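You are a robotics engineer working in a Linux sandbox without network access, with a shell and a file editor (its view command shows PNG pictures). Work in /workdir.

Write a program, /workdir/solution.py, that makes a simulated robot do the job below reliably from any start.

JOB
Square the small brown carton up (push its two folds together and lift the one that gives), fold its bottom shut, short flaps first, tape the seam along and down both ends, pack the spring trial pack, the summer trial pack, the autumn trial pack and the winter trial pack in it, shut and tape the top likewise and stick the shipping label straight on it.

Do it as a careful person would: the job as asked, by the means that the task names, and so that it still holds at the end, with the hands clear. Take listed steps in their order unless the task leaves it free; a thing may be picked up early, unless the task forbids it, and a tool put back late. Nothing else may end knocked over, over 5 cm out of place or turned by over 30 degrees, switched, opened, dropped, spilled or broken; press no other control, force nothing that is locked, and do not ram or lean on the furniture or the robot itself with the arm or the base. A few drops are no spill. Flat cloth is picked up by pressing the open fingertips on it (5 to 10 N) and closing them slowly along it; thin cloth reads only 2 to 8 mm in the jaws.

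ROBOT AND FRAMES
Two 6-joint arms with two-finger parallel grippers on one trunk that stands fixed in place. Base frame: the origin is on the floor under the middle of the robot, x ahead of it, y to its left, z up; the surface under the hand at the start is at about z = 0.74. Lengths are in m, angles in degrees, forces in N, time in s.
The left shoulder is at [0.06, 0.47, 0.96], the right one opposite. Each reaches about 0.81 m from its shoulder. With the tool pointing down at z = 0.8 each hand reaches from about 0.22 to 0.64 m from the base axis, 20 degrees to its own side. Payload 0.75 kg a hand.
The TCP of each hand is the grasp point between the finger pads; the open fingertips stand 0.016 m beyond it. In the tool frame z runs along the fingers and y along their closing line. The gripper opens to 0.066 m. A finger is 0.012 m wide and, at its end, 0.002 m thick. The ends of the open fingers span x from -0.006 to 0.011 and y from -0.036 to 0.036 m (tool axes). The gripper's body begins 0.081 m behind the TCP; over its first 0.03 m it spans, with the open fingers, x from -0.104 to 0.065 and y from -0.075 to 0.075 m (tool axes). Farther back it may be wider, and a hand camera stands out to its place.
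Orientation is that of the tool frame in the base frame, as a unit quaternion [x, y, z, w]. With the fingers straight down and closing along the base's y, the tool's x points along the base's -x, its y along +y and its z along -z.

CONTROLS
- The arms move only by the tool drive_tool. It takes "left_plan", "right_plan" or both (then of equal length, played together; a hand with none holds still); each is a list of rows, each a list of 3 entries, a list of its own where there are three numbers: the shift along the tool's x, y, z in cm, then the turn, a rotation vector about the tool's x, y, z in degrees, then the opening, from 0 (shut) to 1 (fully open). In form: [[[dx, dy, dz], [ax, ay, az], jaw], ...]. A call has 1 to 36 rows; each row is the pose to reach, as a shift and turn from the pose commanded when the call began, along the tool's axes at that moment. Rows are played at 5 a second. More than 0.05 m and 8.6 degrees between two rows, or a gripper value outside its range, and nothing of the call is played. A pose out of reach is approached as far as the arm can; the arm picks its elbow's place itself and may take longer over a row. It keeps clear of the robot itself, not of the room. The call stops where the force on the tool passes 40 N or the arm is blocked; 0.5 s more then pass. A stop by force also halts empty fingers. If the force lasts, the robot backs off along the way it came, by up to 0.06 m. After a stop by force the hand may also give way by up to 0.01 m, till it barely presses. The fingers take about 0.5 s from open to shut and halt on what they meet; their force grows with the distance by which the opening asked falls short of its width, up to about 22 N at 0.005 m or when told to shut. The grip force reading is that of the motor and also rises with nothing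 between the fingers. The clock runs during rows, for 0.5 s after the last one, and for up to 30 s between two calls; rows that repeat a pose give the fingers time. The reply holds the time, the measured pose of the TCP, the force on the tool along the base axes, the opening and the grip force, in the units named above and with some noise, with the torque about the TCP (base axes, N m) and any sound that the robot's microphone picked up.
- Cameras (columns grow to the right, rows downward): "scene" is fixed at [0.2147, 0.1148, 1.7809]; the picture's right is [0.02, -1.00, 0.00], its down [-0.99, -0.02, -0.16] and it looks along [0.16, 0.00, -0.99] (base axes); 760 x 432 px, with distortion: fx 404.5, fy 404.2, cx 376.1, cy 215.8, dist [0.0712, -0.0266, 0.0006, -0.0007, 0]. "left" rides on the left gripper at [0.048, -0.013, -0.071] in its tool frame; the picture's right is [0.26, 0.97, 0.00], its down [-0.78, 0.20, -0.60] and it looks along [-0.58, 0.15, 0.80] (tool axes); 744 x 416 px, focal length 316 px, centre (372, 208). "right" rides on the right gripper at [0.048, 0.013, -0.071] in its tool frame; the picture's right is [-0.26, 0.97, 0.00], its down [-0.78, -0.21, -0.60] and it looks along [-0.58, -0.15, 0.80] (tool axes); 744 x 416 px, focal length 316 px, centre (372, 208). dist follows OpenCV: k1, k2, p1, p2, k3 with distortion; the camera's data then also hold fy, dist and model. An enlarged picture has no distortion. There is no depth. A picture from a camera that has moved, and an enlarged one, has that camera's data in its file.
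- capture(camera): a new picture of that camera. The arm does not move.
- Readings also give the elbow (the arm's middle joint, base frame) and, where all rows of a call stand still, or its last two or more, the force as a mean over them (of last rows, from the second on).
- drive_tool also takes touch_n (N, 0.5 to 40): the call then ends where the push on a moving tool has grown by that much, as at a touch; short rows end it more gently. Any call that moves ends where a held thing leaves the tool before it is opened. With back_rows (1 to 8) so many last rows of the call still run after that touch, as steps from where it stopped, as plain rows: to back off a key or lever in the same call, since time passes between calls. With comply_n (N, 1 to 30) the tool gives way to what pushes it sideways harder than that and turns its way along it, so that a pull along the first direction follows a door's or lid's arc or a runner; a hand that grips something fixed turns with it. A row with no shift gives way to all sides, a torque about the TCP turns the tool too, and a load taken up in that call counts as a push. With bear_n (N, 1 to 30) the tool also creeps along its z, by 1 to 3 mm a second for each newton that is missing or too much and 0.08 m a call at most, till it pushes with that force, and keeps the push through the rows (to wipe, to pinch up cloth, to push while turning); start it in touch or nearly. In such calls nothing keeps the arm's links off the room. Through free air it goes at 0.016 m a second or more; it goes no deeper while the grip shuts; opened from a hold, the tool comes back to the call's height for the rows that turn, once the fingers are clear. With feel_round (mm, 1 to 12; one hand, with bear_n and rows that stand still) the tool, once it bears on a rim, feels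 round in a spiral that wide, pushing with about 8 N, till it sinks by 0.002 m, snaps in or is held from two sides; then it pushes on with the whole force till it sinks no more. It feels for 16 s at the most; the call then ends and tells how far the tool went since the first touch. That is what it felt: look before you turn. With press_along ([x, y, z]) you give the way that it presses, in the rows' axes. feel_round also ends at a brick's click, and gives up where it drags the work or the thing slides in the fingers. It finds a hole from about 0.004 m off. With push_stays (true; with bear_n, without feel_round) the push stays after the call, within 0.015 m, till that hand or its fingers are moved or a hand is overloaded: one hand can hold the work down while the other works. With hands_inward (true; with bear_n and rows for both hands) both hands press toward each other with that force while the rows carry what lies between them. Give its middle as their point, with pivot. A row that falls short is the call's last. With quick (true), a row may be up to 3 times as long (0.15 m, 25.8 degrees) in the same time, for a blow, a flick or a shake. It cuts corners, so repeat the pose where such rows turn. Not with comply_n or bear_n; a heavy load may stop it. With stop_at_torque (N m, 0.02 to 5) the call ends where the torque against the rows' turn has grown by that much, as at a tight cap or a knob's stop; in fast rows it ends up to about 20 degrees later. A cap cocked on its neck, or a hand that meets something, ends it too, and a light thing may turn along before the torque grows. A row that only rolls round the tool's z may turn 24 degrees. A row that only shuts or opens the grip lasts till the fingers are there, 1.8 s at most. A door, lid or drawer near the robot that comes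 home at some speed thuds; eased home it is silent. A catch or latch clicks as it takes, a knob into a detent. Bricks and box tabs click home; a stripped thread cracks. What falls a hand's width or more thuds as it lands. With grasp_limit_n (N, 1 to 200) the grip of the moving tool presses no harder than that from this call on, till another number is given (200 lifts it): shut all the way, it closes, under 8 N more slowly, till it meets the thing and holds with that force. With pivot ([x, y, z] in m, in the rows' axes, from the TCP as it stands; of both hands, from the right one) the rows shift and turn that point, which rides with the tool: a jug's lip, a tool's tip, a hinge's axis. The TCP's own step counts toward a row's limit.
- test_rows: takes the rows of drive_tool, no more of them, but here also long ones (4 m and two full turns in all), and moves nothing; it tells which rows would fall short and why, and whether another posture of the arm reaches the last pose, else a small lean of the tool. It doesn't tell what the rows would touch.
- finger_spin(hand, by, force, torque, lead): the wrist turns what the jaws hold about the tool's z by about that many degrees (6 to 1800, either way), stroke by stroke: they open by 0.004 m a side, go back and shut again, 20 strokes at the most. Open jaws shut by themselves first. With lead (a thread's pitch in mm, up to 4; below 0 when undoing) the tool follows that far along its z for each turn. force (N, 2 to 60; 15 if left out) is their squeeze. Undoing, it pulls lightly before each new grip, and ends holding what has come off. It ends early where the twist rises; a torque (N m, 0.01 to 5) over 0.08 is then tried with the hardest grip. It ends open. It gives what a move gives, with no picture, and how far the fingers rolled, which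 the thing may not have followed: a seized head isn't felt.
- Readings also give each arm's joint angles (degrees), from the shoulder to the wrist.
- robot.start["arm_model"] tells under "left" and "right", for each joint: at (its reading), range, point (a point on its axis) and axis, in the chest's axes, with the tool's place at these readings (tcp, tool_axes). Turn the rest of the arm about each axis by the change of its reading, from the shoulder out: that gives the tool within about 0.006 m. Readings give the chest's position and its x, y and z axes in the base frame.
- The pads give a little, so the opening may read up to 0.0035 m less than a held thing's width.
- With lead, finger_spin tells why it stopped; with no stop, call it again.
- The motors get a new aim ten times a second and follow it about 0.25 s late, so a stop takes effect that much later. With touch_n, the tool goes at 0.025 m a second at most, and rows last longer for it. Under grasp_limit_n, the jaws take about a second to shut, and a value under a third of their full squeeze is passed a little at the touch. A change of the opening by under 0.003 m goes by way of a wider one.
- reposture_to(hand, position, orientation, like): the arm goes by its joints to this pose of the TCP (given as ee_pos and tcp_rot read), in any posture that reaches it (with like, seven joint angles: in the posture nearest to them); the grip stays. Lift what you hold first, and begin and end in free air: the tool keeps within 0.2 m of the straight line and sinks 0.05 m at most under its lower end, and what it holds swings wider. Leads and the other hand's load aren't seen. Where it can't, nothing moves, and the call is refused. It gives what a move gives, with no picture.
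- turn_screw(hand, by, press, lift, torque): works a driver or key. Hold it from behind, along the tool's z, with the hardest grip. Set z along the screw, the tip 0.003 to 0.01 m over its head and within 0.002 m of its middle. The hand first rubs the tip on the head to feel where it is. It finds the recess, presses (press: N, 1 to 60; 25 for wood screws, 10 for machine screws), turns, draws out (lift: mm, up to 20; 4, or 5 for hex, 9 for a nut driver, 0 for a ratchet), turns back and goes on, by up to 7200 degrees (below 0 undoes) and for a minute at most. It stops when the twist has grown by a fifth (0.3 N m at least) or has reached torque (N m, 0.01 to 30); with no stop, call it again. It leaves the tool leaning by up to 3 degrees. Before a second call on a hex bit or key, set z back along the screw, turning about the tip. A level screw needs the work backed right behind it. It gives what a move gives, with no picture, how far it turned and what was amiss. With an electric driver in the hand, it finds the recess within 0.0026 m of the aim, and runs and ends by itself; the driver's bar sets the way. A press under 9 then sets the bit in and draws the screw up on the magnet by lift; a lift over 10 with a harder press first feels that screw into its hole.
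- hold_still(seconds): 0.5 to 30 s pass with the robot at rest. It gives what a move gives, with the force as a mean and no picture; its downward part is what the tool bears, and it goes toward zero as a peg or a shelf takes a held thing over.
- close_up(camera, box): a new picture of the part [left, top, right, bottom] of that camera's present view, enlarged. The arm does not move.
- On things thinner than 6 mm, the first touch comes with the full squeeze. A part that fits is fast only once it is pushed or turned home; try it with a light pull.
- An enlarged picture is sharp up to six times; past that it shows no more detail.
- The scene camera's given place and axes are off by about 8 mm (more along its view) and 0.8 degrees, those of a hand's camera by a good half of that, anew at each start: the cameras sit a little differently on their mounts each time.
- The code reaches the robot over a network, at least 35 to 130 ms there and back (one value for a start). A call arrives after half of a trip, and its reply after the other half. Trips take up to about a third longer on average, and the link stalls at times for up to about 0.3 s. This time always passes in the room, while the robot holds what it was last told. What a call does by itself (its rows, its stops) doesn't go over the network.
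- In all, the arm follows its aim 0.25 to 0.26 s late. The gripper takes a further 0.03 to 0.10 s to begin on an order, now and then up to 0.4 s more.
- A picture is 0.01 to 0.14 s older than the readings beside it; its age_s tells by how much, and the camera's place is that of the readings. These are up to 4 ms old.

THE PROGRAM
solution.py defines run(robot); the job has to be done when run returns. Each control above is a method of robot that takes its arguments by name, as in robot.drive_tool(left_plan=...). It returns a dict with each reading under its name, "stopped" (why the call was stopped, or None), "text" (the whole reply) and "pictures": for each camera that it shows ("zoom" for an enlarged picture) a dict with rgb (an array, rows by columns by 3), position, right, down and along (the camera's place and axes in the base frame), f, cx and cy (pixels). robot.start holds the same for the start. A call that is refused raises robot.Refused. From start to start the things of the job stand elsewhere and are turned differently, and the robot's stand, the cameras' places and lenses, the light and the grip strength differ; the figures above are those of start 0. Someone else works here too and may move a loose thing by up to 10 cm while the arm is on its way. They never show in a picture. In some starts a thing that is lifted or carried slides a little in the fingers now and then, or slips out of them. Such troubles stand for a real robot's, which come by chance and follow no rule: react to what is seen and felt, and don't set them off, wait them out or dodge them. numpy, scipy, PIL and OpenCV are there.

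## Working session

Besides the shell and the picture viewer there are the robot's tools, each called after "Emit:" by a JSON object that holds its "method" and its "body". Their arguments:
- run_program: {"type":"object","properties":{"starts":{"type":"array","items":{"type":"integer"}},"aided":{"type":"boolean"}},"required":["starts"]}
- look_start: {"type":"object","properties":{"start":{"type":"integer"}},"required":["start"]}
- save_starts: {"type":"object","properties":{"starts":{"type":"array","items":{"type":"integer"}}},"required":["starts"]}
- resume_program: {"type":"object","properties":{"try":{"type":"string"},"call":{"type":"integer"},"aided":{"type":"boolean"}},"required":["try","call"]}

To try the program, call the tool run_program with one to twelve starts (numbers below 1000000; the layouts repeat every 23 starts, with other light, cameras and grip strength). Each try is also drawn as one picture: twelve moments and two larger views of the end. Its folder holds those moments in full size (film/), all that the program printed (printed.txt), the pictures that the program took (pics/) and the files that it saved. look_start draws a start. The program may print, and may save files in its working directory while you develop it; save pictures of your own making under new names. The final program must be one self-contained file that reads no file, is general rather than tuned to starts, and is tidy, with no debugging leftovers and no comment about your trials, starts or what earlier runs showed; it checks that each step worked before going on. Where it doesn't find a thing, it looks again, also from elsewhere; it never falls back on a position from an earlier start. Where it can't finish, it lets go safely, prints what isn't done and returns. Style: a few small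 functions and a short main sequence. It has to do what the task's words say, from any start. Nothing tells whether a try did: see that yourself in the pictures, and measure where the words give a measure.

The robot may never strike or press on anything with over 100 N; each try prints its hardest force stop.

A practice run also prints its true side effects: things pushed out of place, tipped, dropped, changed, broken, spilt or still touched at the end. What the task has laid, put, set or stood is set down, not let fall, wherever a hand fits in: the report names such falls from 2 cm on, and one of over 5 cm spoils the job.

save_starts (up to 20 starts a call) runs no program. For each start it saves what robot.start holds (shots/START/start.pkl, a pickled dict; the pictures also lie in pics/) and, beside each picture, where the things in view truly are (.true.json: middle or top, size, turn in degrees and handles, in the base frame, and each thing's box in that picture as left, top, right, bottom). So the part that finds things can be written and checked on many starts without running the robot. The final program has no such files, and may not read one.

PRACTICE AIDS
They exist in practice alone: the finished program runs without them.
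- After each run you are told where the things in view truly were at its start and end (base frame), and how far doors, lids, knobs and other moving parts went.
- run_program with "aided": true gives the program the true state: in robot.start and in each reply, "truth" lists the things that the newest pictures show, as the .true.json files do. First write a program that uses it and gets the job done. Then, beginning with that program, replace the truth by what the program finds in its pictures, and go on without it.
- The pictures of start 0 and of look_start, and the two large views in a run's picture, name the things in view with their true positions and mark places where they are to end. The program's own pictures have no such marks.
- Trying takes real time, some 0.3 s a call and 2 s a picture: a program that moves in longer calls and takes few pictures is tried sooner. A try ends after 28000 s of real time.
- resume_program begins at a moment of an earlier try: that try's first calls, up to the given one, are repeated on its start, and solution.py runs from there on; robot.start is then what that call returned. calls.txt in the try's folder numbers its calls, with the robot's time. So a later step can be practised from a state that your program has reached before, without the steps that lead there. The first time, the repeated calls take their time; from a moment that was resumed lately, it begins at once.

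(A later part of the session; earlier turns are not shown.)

```bash
cd /workdir; ls; cat b.sh d.sh l.sh; wc -l src/*.py tmp/e1.py; cat src/core.py
```

```text
__pycache__
b.sh
d.sh
l.sh
pics
runs
shots
solution.py
src
start0
tmp
#!/bin/bash
# build solution.py for an experiment
cd /workdir; rm -f tmp/counter; cat src/core.py src/rig.py src/job.py src/dev.py "$@" > solution.py; python3 -m py_compile solution.py && date
#!/bin/bash
# dry-run: d.sh 'python code'
cd /workdir; cat src/core.py src/rig.py src/job.py src/dev.py tmp/e1.py > tmp/dry.py; echo "$1" >> tmp/dry.py; python3 tmp/dry.py
#!/bin/bash
# logs and montage of the last K runs:  K=1 N=60 M=12 l.sh [pattern] [cols] [width]
cd /workdir; date; rm -f tmp/a.png; F=""
for R in $(ls -d runs/* | sort -V | tail -${K:-1}); do echo "== $R"; cat $R/log.txt | grep -v 'stops so far: [0-9]*, the hardest at [0-9]* N$' | cut -c1-${W:-220} | tail -${N:-60}
F="$F $(ls $R/pics/*.png 2>/dev/null | grep -v /000_ | grep -E "${1:-zoom}" | tail -${M:-12})"; done
[ -n "$(echo $F)" ] && python3 tmp/mont.py tmp/a.png ${2:-3} ${3:-500} $F; true
  151 src/core.py
  140 src/dev.py
   78 src/dev0.py
  174 src/job.py
   96 src/rig.py
   26 tmp/e1.py
  665 total
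import cv2
import numpy as np
from scipy.optimize import least_squares
from scipy.spatial.transform import Rotation

SIDES = ("left", "right")
TABLE = 0.74
TIP = 0.016                      # fingertips beyond the TCP
JAW = 0.066                      # widest opening
LIMITS = np.array([[-175, 175], [-104, 70], [2, 178], [-175, 175], [-105, 126], [-175, 175]], float)
UPPER, CRANK, FORE, HAND = 0.3059, 11.23, 0.3, 0.2
X, Y, Z = np.eye(3)


class Failed(Exception):
    """A step of the job cannot be done."""


# ---------------------------------------------------------------- geometry

def unit(v):
    v = np.asarray(v, float)
    return v / np.linalg.norm(v)


def wrap(a, period=360.0):
    return (a + period / 2) % period - period / 2


def sind(a):
    return np.sin(np.radians(a))


def cosd(a):
    return np.cos(np.radians(a))


def heading(v):
    return float(np.degrees(np.arctan2(v[1], v[0])))


def shift(*p):
    T = np.eye(4)
    T[:3, 3] = p[0] if len(p) == 1 else p
    return T


def turn(axis, angle, about=(0, 0, 0)):
    T = np.eye(4)
    T[:3, :3] = cv2.Rodrigues(unit(axis) * np.radians(angle))[0]
    T[:3, 3] = np.asarray(about, float) - T[:3, :3] @ about
    return T


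def rotvec(T):
    return Rotation.from_matrix(T[:3, :3]).as_rotvec(degrees=True)


def twist(v):
    """Pose from a shift (m) and a rotation vector (degrees)."""
    T = shift(v[:3])
    T[:3, :3] = cv2.Rodrigues(np.radians(np.asarray(v[3:6], float)))[0]
    return T


def inv(T):
    return np.linalg.inv(T)


def apply(T, points):
    return np.asarray(points, float) @ T[:3, :3].T + T[:3, 3]


def tool(p, z, x=None, y=None):
    """Pose at p with its z axis along z and its x (or y) axis as near as may be to the one given."""
    z = unit(z)
    y = unit(np.cross(z, x)) if y is None else unit(np.cross(z, np.cross(y, z)))
    T = shift(p)
    T[:3, :3] = np.column_stack([np.cross(y, z), y, z])
    return T


def tip(p, z, x=None, y=None):
    """Like tool, but p is where the fingertips are."""
    return tool(p, z, x, y) @ shift(0, 0, -TIP)


# -------------------------------------------------------------- kinematics

def mirror(side):
    return 1.0 if side == "right" else -1.0


def shoulder(side):
    return np.array([0.06, -0.47 * mirror(side), 0.96])


def links(side, q):
    """Frames of the elbow, the wrist and the TCP for joint angles q."""
    s = mirror(side)
    elbow = shift(shoulder(side)) @ turn(Z, s * q[0]) @ turn(Y, q[1]) @ shift(UPPER * sind(CRANK), 0, UPPER * cosd(CRANK))
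    wrist = elbow @ turn(Y, q[2] - 90) @ shift(FORE, 0, 0) @ turn(X, s * q[3]) @ turn(Y, q[4])
    return elbow, wrist, wrist @ turn(X, s * q[5]) @ shift(HAND, 0, 0) @ turn(Y, 90)


def joints(side, T, near):
    """Joint angles for the pose T that continue from the angles near; None if it is too far away."""
    s = mirror(side)
    w = T[:3, 3] - HAND * T[:3, 2] - shoulder(side)
    d = np.linalg.norm(w)
    if not 0.05 < d < UPPER + FORE - 0.002:
        return None
    yaw = heading(w)
    lean = heading([w[2], np.hypot(w[0], w[1])]) - np.degrees(np.arccos((UPPER**2 + d * d - FORE**2) / (2 * UPPER * d)))
    pitch = lean + 90 - np.degrees(np.arccos((UPPER**2 + FORE**2 - d * d) / (2 * UPPER * FORE)))
    M = turn(Y, -pitch) @ turn(Z, -yaw) @ T @ turn(Y, -90)
    a, b, c = heading([-M[2, 0], M[1, 0]]), np.degrees(np.arccos(np.clip(M[0, 0], -1, 1))), heading([M[0, 2], M[0, 1]])
    options = [np.array([s * yaw, lean - CRANK, pitch + 90 - lean + CRANK,
                         near[3] + wrap(s * a + k - near[3]), -b if k else b, near[5] + wrap(s * c + k - near[5])])
               for k in (0, 180)]
    return min(options, key=lambda q: np.abs(q - near).sum())


def margin(q):
    """Degrees to the nearest joint limit."""
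    return -99.0 if q is None else float(min((q - LIMITS[:, 0]).min(), (LIMITS[:, 1] - q).min()))


def between(A, B, step, angle, extra=0.0, count=None):
    """Poses from A (left out) to B: a straight line, the fingers swinging the shortest way while they roll."""
    axis = np.cross(A[:3, 2], B[:3, 2])
    swing = heading([A[:3, 2] @ B[:3, 2], np.linalg.norm(axis)])
    axis = axis if swing > 1e-6 else X
    roll = heading((turn(axis, swing) @ A)[:3, :3].T @ B[:3, 0]) + extra
    n = count or int(max(1, np.ceil(np.linalg.norm(B[:3, 3] - A[:3, 3]) / step), np.ceil(np.hypot(swing, roll) / angle)))
    poses = []
    for t in np.arange(1, n + 1) / n:
        T = turn(axis, swing * t) @ A @ turn(Z, roll * t)
        T[:3, 3] = A[:3, 3] + t * (B[:3, 3] - A[:3, 3])
        poses.append(T)
    return poses


def follow(side, poses, q):
    """The least margin to the joint limits along the poses, and the joint angles at their end."""
    worst = 99.0
    for T in poses:
        p = joints(side, T, q)
        worst = min(worst, margin(p))
        q = q if p is None else p
    return worst, q
```

```bash
cd /workdir; cat src/rig.py src/job.py
```

```text
# ------------------------------------------------------------------ motion

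class Rig:
    """The robot, moved by poses in the base frame."""

    def __init__(self, robot):
        self.robot = robot
        self.last = robot.start
        self.aim = {s: self.pose(s) for s in SIDES}
        self.jaw = {s: float(np.clip(round(self.width(s) / JAW, 1), 0, 1)) for s in SIDES}

    def pose(self, side):
        T = shift(self.last[side + "_ee_pos"])
        T[:3, :3] = Rotation.from_quat(self.last[side + "_tcp_rot"]).as_matrix()
        return T

    def angles(self, side):
        return np.delete(np.array(self.last[side + "_joint angles"], float), 2)

    def width(self, side):
        return self.last[side + "_gripper_width"]

    def force(self, side):
        return np.array(self.last[side + "_ft_force"])

    def legs(self, side, ways, step, angle):
        """Rows (pose, opening) for each of the ways; a way is a pose, an opening, both, or None to wait."""
        A, jaw, q, legs = self.aim[side], self.jaw[side], self.angles(side), []
        for way in ways:
            B, jaw = way if isinstance(way, tuple) else (A, jaw) if way is None else (A, way) if np.isscalar(way) else (way, jaw)
            tries = []
            for extra in (0, 360, -360):
                poses = between(A, B, step, angle, extra)
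                tries.append((*follow(side, poses, q), extra, len(poses)))
                if abs(tries[-1][1][5]) < 178:
                    break
            worst, q, extra, n = max(tries, key=lambda t: t[0])
            if worst < 0:
                self.warn(side, worst, B, q)
            legs.append((A, B, extra, n, jaw))
            A = B
        return legs

    def warn(self, *a):
        pass

    def move(self, left=None, right=None, step=0.03, angle=7.0, **options):
        """Take one or both hands through their ways, in step with each other. Returns False if stopped early."""
        plans = {s: w if isinstance(w, list) else [w] for s, w in zip(SIDES, (left, right)) if w is not None}
        count = max(len(w) for w in plans.values())
        legs = {s: self.legs(s, w + [None] * (count - len(w)), step, angle) for s, w in plans.items()}
        rows = {s: [] for s in plans}
        for k in range(count):
            n = max(legs[s][k][3] for s in plans)
            for s in plans:
                A, B, extra, _, jaw = legs[s][k]
                rows[s] += [(T, jaw) for T in between(A, B, step, angle, extra, n)]
        total = len(next(iter(rows.values())))
        size = int(np.ceil(total / np.ceil(total / 36)))
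        return all(self.play({s: r[k:k + size] for s, r in rows.items()}, options) for k in range(0, total, size))

    def go(self, side, *ways, **options):
        return self.move(**{side: list(ways)}, **options)

    def play(self, rows, options):
        plans = {}
        for s, r in rows.items():
            steps = [(inv(self.aim[s]) @ T, jaw) for T, jaw in r]
            plans[s + "_plan"] = [[(100 * D[:3, 3]).tolist(), rotvec(D).tolist(), float(jaw)] for D, jaw in steps]
        self.last = self.robot.drive_tool(**plans, **options)
        short = "out of reach" in self.last["text"]
        stopped = short or self.last["stopped"]
        for s, r in rows.items():
            self.aim[s], self.jaw[s] = self.reached(s, r) if stopped else r[-1]
            if short:
                self.aim[s] = self.pose(s)
        return not stopped

    def reached(self, side, rows):
        """The point of the rows' path nearest to where the tool stopped."""
        now, A, near = self.pose(side), self.aim[side], []
        for B, jaw in rows:
            near += [(T, jaw) for T in [A] + between(A, B, 0.001, 0.5)]
            A = B
        return min(near, key=lambda r: np.linalg.norm(r[0][:3, 3] - now[:3, 3]) + 0.002 * np.linalg.norm(rotvec(inv(r[0]) @ now)))

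    def look(self, camera):
        return self.robot.capture(camera=camera)["pictures"][camera]

    def resync(self, side, T):
        """Go to a pose by an absolute order, which makes the commanded pose known again."""
        self.last = self.robot.reposture_to(hand=side, position=T[:3, 3].tolist(),
                                            orientation=Rotation.from_matrix(T[:3, :3]).as_quat().tolist())
        self.aim[side] = T


# ------------------------------------------------------------------ carton

LENGTH, WIDTH, HEIGHT, FLAP, BOARD = 0.22, 0.15, 0.101, 0.075, 0.0035
PARK = {"left": (0.30, 0.40, 1.05), "right": (0.30, -0.40, 1.05)}


def place(x, y, yaw=0.0, z=TABLE):
    return shift(x, y, z) @ turn(Z, yaw)


def finger(p, toward, lean, roll=0.0):
    """Fingertips at p, pointing down and leaning toward a heading; at no roll the hand's camera is underneath."""
    return shift(p) @ turn(Z, toward) @ turn(Y, 180 - lean) @ turn(Z, roll) @ shift(0, 0, -TIP)


def lifted(T, height):
    return shift(0, 0, height) @ T


def feel(rig, side, way, force=6):
    """Move until something is touched; False if nothing is."""
    return not rig.go(side, shift(way) @ rig.aim[side], step=0.004, touch_n=force)


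def park(rig, *sides):
    rig.move(**{s: (finger(PARK[s], 0, 10), 1.0) for s in sides or SIDES})


def drag_flat(rig, C, goal):
    """Press on the flat carton with both hands and slide it toward the goal, turning it by 50 degrees at most."""
    by = np.clip(wrap(heading(goal[:3, 0]) - heading(C[:3, 0])), -50, 50)
    a, b = apply(C, [0.075, 0, 0.012]), apply(goal, [0.075, 0, 0.012])

    def at(side, t, z):
        toward = 90 * mirror(side) + by * (t - 0.5)
        return finger(a + t * (b - a) + [-0.1 * cosd(toward), -0.1 * sind(toward), z], 50 * mirror(side), 25)

    rig.move(**{s: [(at(s, 0, 0.12), 0.0), at(s, 0, 0.02)] for s in SIDES})
    depth = {}
    for s in SIDES:
        if not feel(rig, s, -0.045 * Z):
            raise Failed("the flat carton is not under the fingers")
        depth[s] = rig.aim[s][2, 3] - at(s, 0, 0)[2, 3] - 0.002
    rig.move(**{s: [at(s, t, depth[s]) for t in np.linspace(0, 1, 7)] + [None] for s in SIDES}, step=0.012)
    rig.move(**{s: at(s, 1, 0.1) for s in SIDES})


def fold_hands(C):
    """Poses of the hand that blocks the left fold (with its outer finger) and of the one that lifts the right fold."""
    def block(u, z, jaw=1.0):
        return C @ finger([u, 0, z], 0, 30, -90) @ shift(0, -jaw * JAW / 2, 0), jaw

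    def push(u, z, lean=10):
        return C @ finger([u, 0, z], 180, lean, 90), 0.0

    return block, push


def settle(rig, side, T, tolerance=0.002):
    """Bring the measured pose to T by aiming off; returns the offset of the aim, to be kept for moves nearby."""
    for _ in range(4):
        error = T[:3, 3] - rig.pose(side)[:3, 3]
        twisted = rotvec(T @ inv(rig.pose(side)))
        if np.linalg.norm(error) < tolerance and np.linalg.norm(twisted) < 2.5:
            break
        A = twist([0, 0, 0, *(0.7 * twisted)]) @ rig.aim[side]
        A[:3, 3] = rig.aim[side][:3, 3] + 0.9 * error
        rig.go(side, A)


def strain(side, T):
    """How hard a pose is for the arm: zero in the middle of its range, 100 or more out of reach."""
    q = joints(side, T, np.array([0, 0, 90, 0, 60, 0.0]))
    return 100.0 if margin(q) < 0 else max(0, 45 - q[2]) + max(0, 25 - margin(q)) + max(0, 20 - abs(q[4])) + 0.03 * abs(q[5])


# ------------------------------------------------------------------- packs

PACK = np.array([0.052, 0.09, 0.04])


def outline(P, size, n=5):
    """Points all over the footprint of a thing."""
    grid = np.linspace(-0.5, 0.5, n)
    return apply(P, [[a * size[0], b * size[1], 0] for a in grid for b in grid])


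def gap(P, size, points):
    """Least distance on the table from the points to the footprint of a thing."""
    return np.linalg.norm(np.maximum(np.abs(apply(inv(P), points)[:, :2]) - np.array(size[:2]) / 2, 0), axis=1).min()


def pack_grip(P):
    """The easiest pose of the left hand, relative to the pack, that takes it across its width."""
    grips = [(abs(lean) * 0.4 + abs(tilt) * 1.2, shift(0, 0, 0.03) @ turn(Z, way) @ turn(X, tilt) @ turn(Y, 180 - lean))
             for way in (90, -90) for lean in range(-30, 41, 10) for tilt in (0, -7, 7, -14, 14)]
    return min(grips, key=lambda g: g[0] + strain("left", P @ g[1]) + strain("left", lifted(P @ g[1], 0.06)))[1]


def take_pack(rig, P):
    grip = pack_grip(P)
    rig.go("left", (lifted(P @ grip, 0.10), 1.0), lifted(P @ grip, 0.04))
    settle(rig, "left", lifted(P @ grip, 0.04))
    rig.go("left", lifted(rig.aim["left"], -0.04), step=0.012)
    rig.go("left", 0.0)
    if not 0.044 < rig.width("left") < 0.058:
        return None
    rig.go("left", lifted(rig.aim["left"], 0.09), step=0.02)
    return grip


def set_pack(rig, T):
    rig.go("left", lifted(T, 0.09), lifted(T, 0.02))
    settle(rig, "left", lifted(T, 0.02), 0.004)
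    feel(rig, "left", -0.035 * Z)
    rig.go("left", 1.0)
    rig.go("left", lifted(rig.aim["left"], 0.09), step=0.02)


def free_spot(others, grip):
    """A place on the left of the table with room for the fingers, clear of the other things."""
    points = np.vstack([outline(P, size) for P, size in others])
    spots = [place(x, y, yaw) for x in np.arange(0.27, 0.62, 0.02) for y in np.arange(0.23, 0.46, 0.02) for yaw in range(-180, 180, 30)]
    room = [min(gap(P, PACK + [0.03, 0, 0], points), 0.49 - outline(P, PACK, 2)[:, 1].max(), outline(P, PACK, 2)[:, 1].min() - 0.17, 0.035) for P in spots]
    best = np.argsort(room)[::-1][:150]
    return spots[max(best, key=lambda k: 1000 * room[k] - strain("left", spots[k] @ grip))]


def pinch(B, side, swing, inset):
    """Pose of a hand with its fingertips on the middle of the end wall of the box B, the wrist swung round the long axis."""
    s = mirror(side)
    return B @ turn(X, -swing) @ finger([s * (LENGTH / 2 + BOARD - inset), 0, 0], 90 + 90 * s, 55, 180)


def tumble(rig, B, goal, see=lambda *a: 0):
    """Hold the box by its end walls and turn it by a quarter, the near side up; B and goal are at its middle."""
    def both(*ways, **options):
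        rig.move(**{s: [(pinch(T, s, swing, inset), 1.0) for T, swing, inset in ways] for s in SIDES}, **options)

    both((lifted(B, 0.12), 0, -0.06), (lifted(B, 0.03), -45, -0.05), (B, -45, -0.02))
    see('near')
    both((B, -45, 0.02), step=0.008)
    see('pinched')
    high = [shift(0, 0, TABLE + 0.18 - T[2, 3]) @ T for T in between(B, goal, 1, 1, count=6)]
    both((shift(0, 0, TABLE + 0.16 - B[2, 3]) @ B, -45, 0.02), step=0.015)
    see('lifted')
    both(*[(T, swing, 0.02) for T, swing in zip(high, np.linspace(-30, 45, 6))], step=0.015, angle=5)
    see('turned')
    both((goal, 45, 0.02), step=0.008)
    see('down')
    both((goal, 45, -0.01), (goal, 45, -0.05), step=0.01)
    both((lifted(goal, 0.12), 20, -0.07))


def stand_up(rig, B, goal, see=lambda *a: 0):
    """Take the lying tube B by its two near short flaps and stand it on its far end at goal; both are at its middle."""
    def both(*ways, **options):
        rig.move(**{s: [(T @ finger([mirror(s) * 0.11, -0.092, 0.012], 90 + 12 * mirror(s), 62) @ shift(0, 0, -back), jaw) for T, back, jaw in ways]
                    for s in SIDES}, **options)

    both((lifted(B, 0.10), 0.07, 1.0), (lifted(B, 0.01), 0.045, 1.0))
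    see('near')
    both((lifted(B, 0.005), 0, 1.0), step=0.012)
    rig.move(0.0, 0.0)
    see('gripped')
    high = [shift(0, 0, TABLE + 0.03 + 0.1255 * sind(a) + 0.075 * cosd(a) - T[2, 3]) @ T @ turn(X, -a) for T, a in zip(between(B, goal, 1, 1, count=6), range(15, 91, 15))]
    both((shift(0, 0, TABLE + 0.13 - B[2, 3]) @ B, 0, 0.0), *[(T, 0, 0.0) for T in high], step=0.015, angle=5)
    see('turned')
    both((lifted(goal, 0.003) @ turn(X, -90), 0, 0.0), step=0.008)
    see('down')
    rig.move(1.0, 1.0)
    rig.move(**{s: finger(apply(goal, [mirror(s) * 0.125, 0.012, 0.15]), 90 + 90 * mirror(s), 10, 90 * mirror(s)) for s in SIDES}, step=0.012)
```

```bash
cd /workdir; cat src/dev.py; cat tmp/e1.py
```

```text
# ================= development only
import pickle, time, os, sys, json
np.set_printoptions(precision=4, suppress=True, linewidth=200)
LOG=open('log.txt','a') if os.path.basename(os.path.dirname(os.getcwd()))=='runs' else sys.stdout
def log(*a):
    print(*a,file=LOG); LOG.flush()
class Spy:
    def __init__(s,robot):
        s.g=None; s.r=robot; s.start=robot.start; s.Refused=robot.Refused; s.n=0; s.truth={}; s.note(robot.start); s.hist=[]
    def note(s,r):
        if 'truth' in r:
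            s.now={t['name'].replace('small brown carton','C').strip():t for t in r['truth']}
            s.truth.update(s.now)
    def __getattr__(s,name):
        f=getattr(s.r,name)
        def call(**kw):
            if s.g is not None and s.n: snap(s.g,str(s.n))
            r=f(**kw); s.n+=1; s.note(r)
            s.hist.append((s.n,name,kw,{k:v for k,v in r.items() if k!='pictures'}))
            lines=[l for l in r['text'].split('\n') if not l.strip().startswith(('clock','left_','right_','chest','left j','right j','stops so far')) and l.strip() and 'times; it has' not in l]
            if (r.get('stopped') and 'as much as was asked' not in r['stopped']) or (not r.get('stopped') and lines and name not in('capture','close_up')): log('  #%d %s:'%(s.n,name),str(r.get('stopped') or '')[:90],'|',' / '.join(l[:200] for l in lines if l not in str(r.get('stopped')) and str(r.get('stopped')) not in l))
            return r
        return call
Rig.warn=lambda s,side,worst,B,q: log('  LIMIT',side,round(worst,1),B[:3,3],q.round(0))
def show(g,h,tag=''):
    P=g.pose(h); A=g.aim[h]
    log(tag,h[0],'#%d t%.0f'%(g.robot.n,g.last['clock']),'p',P[:3,3],'e',((P-A)[:3,3]*1000).round(0),rotvec(P@inv(A)).round(1),'F',g.force(h),'M',g.last[h+'_moment'],'w',g.width(h),'q',g.angles(h).round(0))
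def st(g,tag='',cap=False):
    if cap: g.look('scene')
    t=g.robot.now
    s=' '.join(''.join(w[0] for w in k.split()[1:])+'=%.1f'%v['now'] for k,v in sorted(t.items()) if 'now' in v)
    c=t.get('C')
    log(tag,'#%d'%g.robot.n,s,'|',(c['centre'],c['yaw'],c['tilt']) if c else None,'| F',g.force('left'),g.force('right'))
def project(pic,P):
    d=np.array(P,float)-pic['position']
    x=d@pic['right']/(d@pic['along']); y=d@pic['down']/(d@pic['along'])
    if 'dist' in pic:
        k1,k2,p1,p2,k3=pic['dist']; r2=x*x+y*y; s=1+k1*r2+k2*r2*r2+k3*r2**3
        x,y=x*s+2*p1*x*y+p2*(r2+2*x*x),y*s+p1*(r2+2*y*y)+2*p2*x*y
    return np.stack([pic['cx']+pic['f']*x,pic['cy']+pic.get('fy',pic['f'])*y],-1)
def peek(g,P,half=130,cam='scene'):
    pic=g.scene0 if cam=='scene' else g.look(cam)
    u,v=project(pic,P); H,W=pic['rgb'].shape[:2]
    hw=half*(pic['f']/450 if cam=='scene' else 1); hh=hw*H/W
    u=np.clip(u,hw,W-hw); v=np.clip(v,hh,H-hh)
    return g.robot.close_up(camera=cam,box=[int(u-hw),int(v-hh),int(u+hw),int(v+hh)])
def snap(g,name,**extra):
    os.makedirs('ck',exist_ok=True)
    d={k:v for k,v in g.__dict__.items() if k not in('robot','scene0')}
    d['last']={k:v for k,v in d['last'].items() if k!='pictures'}
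    pickle.dump((d,extra,g.robot.n,g.robot.truth,{k:(v if k!='rgb' else np.zeros(v.shape[:2]+(0,))) for k,v in g.scene0.items()}),open('ck/%s.pkl'%name,'wb'))
def checkpoint(g,name,**extra):
    snap(g,name,**extra); log('CHECKPOINT',name,'call',g.robot.n,'t',g.last['clock'])
def begin(robot,run=None,name=None):
    spy=Spy(robot)
    if run is None:
        g=Rig(spy); g.scene0=robot.start.get('pictures',{}).get('scene') or g.look('scene'); spy.g=g; return g,{}
    import glob
    d,extra,n,truth,scene0=pickle.load(open(glob.glob('/workdir/runs/%s*/ck/%s.pkl'%(run if isinstance(run,str) else '%03d_'%run,name))[0],'rb')); g=Rig.__new__(Rig); g.__dict__.update(d); g.robot=spy; spy.n=n; spy.truth={**truth,**spy.truth}
    g.scene0=scene0; spy.g=g; log('resumed at',n,'clock',g.last['clock'],robot.start.get('clock'))
    return g,extra
def CF(g):
    t=g.robot.truth
    if 'C' in g.robot.now or 'C inside' not in g.robot.now:
        c=t['C']; return shift(c['centre'][0],c['centre'][1],0.74)@turn(Z,c['yaw'])
    c=t['C inside']; return shift(c['top'][0],c['top'][1],0.74)@turn(Z,c['yaw'])@shift(0,0.045,0)
def touch(g,h,d=(0,0,-0.05),n=6):
    return not g.go(h,shift(d)@g.aim[h],step=0.004,touch_n=n)
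def watch(side,P,frm,d=0.25):
    """pose from which the hand's camera looks at P from the direction frm"""
    s=mirror(side); al=unit([-0.58,-0.15*s,0.80]); dn=unit([-0.78,-0.21*s,-0.60])
    cam=tool([0.048,0.013*s,-0.071],al,y=dn); frm=unit(frm)
    return tool(np.array(P)+d*frm,-frm,y=Z)@inv(cam)
def wall(g):
    t=g.robot.now
    for k in('C left wall','C right wall'):
        if k in t: return t[k]['now']
    return 180-t['C back wall']['now']

def variant(options):
    import fcntl
    with open('/workdir/tmp/counter','a+') as f:
        fcntl.flock(f,fcntl.LOCK_EX); f.seek(0); n=len(f.read()); f.write('x')
    v=options[n%len(options)]; log('VARIANT',v,time.strftime('%H:%M:%S')); return v
ROLLER=np.array([0.106,-0.060,0])
def gun_at(p,travel,phi):
    travel=unit(travel); down=-Z
    G=np.eye(4); G[:3,0]=cosd(phi)*down+sind(phi)*travel; G[:3,1]=sind(phi)*down-cosd(phi)*travel; G[:3,2]=np.cross(travel,down)
    G[:3,3]=np.array(p)-G[:3,:3]@ROLLER; return G
NAMES=('spring','summer','autumn','winter')
def TP(g,name):
    t=g.robot.truth[name]; return place(t['centre'][0],t['centre'][1],t['yaw'])
def clear_packs(g):
    for n in NAMES:
        g.look('scene') if n=='spring' else None
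        P=TP(g,n+' trial pack'); o=outline(P,PACK,2)
        if o[:,1].min()<0.18 and o[:,0].min()<0.55:
            grip=take_pack(g,P); show(g,'left',n)
            if grip is None: log('MISSED',n); g.go('left',1.0); g.go('left',lifted(g.aim['left'],0.1)); continue
            S=free_spot([(TP(g,m+' trial pack'),PACK) for m in NAMES if m!=n]+[(TP(g,'label feeder'),[0.12,0.20])],grip)
            set_pack(g,S@grip); g.look('scene'); g.robot.truth[n+' trial pack']={'centre':S[:3,3],'yaw':heading(S[:3,0])}; log(n,'to',S[:2,3],heading(S[:3,0]),g.robot.now.get(n+' trial pack',{}).get('centre'))
def dump(g,*keys):
    for k,v in sorted(g.robot.now.items()):
        if k.startswith(keys or 'C'): log('   ',k,{a:b for a,b in v.items() if a not in('name','box','moves','shut_open','handles','size')})
def stroke(g,side,ways,q=None):
    A=g.aim[side]; q=g.angles(side); w=99
    for B in ways:
        m,q=follow(side,between(A,B,0.02,5),q); w=min(w,m); A=B
    return w,q
def BF(g):
    t=g.robot.now.get('C inside') or g.robot.truth['C inside']
    return place(t['top'][0],t['top'][1],t['yaw'],0.917 if t['top'][2]>0.88 else 0.845)
class Dry:
    """kinematic stand-in for the robot"""
    Refused=Exception
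    def __init__(s,aim=None,q=None):
        s.aim=aim or {h:finger(PARK[h],0,10) for h in SIDES}; s.q=q or {h:joints(h,s.aim[h],np.array([0,0,90,0,60,0.])) for h in SIDES}
        s.w={h:0.066 for h in SIDES}; s.t=0; s.verbose=False; s.start=s.reply()
    def reply(s):
        r={'clock':s.t,'text':'','stopped':None,'pictures':{'scene':{'rgb':np.zeros((432,760,3)),'position':np.array([.2,0,1.8]),'right':-Y,'down':-X,'along':-Z,'f':400,'cx':380,'cy':216}}}
        for h in SIDES:
            r.update({h+'_ee_pos':s.aim[h][:3,3].tolist(),h+'_tcp_rot':Rotation.from_matrix(s.aim[h][:3,:3]).as_quat().tolist(),h+'_joint angles':np.insert(s.q[h],2,0).tolist(),h+'_gripper_width':s.w[h],h+'_ft_force':[0,0,0],h+'_moment':[0,0,0]})
        return r
    def drive_tool(s,**kw):
        out=''
        for h in SIDES:
            rows=kw.get(h+'_plan')
            if not rows: continue
            A=s.aim[h]; worst=99; fast=0; low=99
            for d,a,j in rows:
                T=A@twist([*(np.array(d)/100),*a]); q=joints(h,T,s.q[h]); worst=min(worst,margin(q))
                if q is not None: fast=max(fast,np.abs(q-s.q[h]).max()); s.q[h]=q; low=min(low,q[2])
            s.aim[h]=T; s.w[h]=j*JAW
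            out+=' %s m%.0f f%.0f e%.0f %s'%(h[0],worst,fast,low,s.q[h].round(0))
        s.t+=len(rows)/5+0.5; print('  dry t%.0f'%s.t,out); return s.reply()
    def capture(s,**k): return s.reply()
    close_up=hold_still=capture
def dry(): return Rig(Dry())
def straddle(B,s,u,w,z,tilt,gap,lean=35,outer=False):
    m=mirror(s)
    return B@shift(m*u,0.077-w,z)@turn(X,tilt)@finger([0,0,0],90+90*m,lean)@shift(0,(m if outer else -m)*gap/2,0),gap/JAW
def flaps(g,B,see):
    def both(ways,**k): g.move(**{s:[straddle(B,s,*w) for w in ways] for s in SIDES},**k)
    both([(0.15,0.03,0.13,20,JAW),(0.145,0.03,0.055,20,JAW)]); see('ready')
    both([(0.112-0.055*sind(a)+0.007*cosd(a),0.03,-0.004+0.055*cosd(a)+0.003*sind(a),20+a/12,JAW) for a in (0,25,50,75,90,104)],step=0.008); see('short')
    both([(0.058,0.03+0.008*k,-0.012,29+16*k,JAW-0.033*k) for k in np.linspace(0,1,7)[1:]],step=0.008); see('pinched')
    O=lambda a,r,t,gap:(0.058,r*sind(a)-0.003*cosd(a),r*cosd(a)+0.003*sind(a),t,gap,35,True)
    both([O(52,0.03,44,0.033),O(58,0.042,40,0.035)],step=0.008); see('58')
    both([O(72,0.045,24,0.04),O(85,0.045,8,0.042),O(102,0.045,0,0.042)],step=0.008); see('flat')
    checkpoint(g,'far',B=B)
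    pin=lambda z,gap,lean:straddle(B,'left',0.055,0.035,z,0,gap,lean,True)
    def N(a,r=0.055,off=0.0): return B@finger([0.02,-(0.077-r*sind(a)+(0.006+off)*cosd(a)),r*cosd(a)+(0.004+off)*sind(a)],np.interp(a,[0,90],[130,160]),40),0.0
    g.move([pin(-0.008,0.02,45),pin(-0.016,0.0,52)],[straddle(B,'right',*O(60,0.05,10,0.042)),straddle(B,'right',0.12,0.06,0.13,10,0.0)],step=0.012)
    g.move(None,[lifted(N(0,off=0.03)[0],0.07),N(0,off=0.025)]); see('pinned')
    g.move(None,[N(a) for a in (0,20,40)],step=0.008); see('40')
    g.move(None,[N(a) for a in (60,80,102)],step=0.008); see('both')
    checkpoint(g,'both',B=B)
    g.move(lifted(g.aim['left'],0.12),lifted(g.aim['right'],0.12),step=0.012); see('rest')
def run(robot):
    g,_=begin(robot,'028','up')
    def see(tag):
        peek(g,[0.35,0,0.92],100); st(g,tag)
    g.look('scene')
    flaps(g,BF(g),see); park(g); see('parked'); checkpoint(g,'longs')
```

View /workdir/start0/pics/000_scene.png

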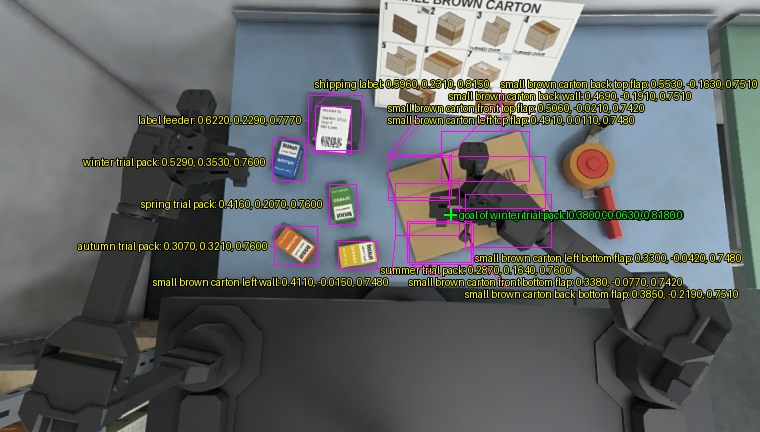

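```bash
cd /workdir; ls runs | tail -12; ls runs/028_start11* ; ls runs/028_start11*/pics | tail -20
```

```text
020_start8
021_start8
022_start11
023_start11
023_start16
024_start11
024_start8
025_start11
026_start11
027_start11
028_start11
029_start11
calls.txt
ck
film
film.png
log.txt
pics
printed.txt
solution.py
088_zoom.json
088_zoom.png
090_zoom.json
090_zoom.png
092_zoom.json
092_zoom.png
095_zoom.json
095_zoom.png
097_zoom.json
097_zoom.png
100_zoom.json
100_zoom.png
102_zoom.json
102_zoom.png
105_zoom.json
105_zoom.png
107_zoom.json
107_zoom.png
111_zoom.json
111_zoom.png
```

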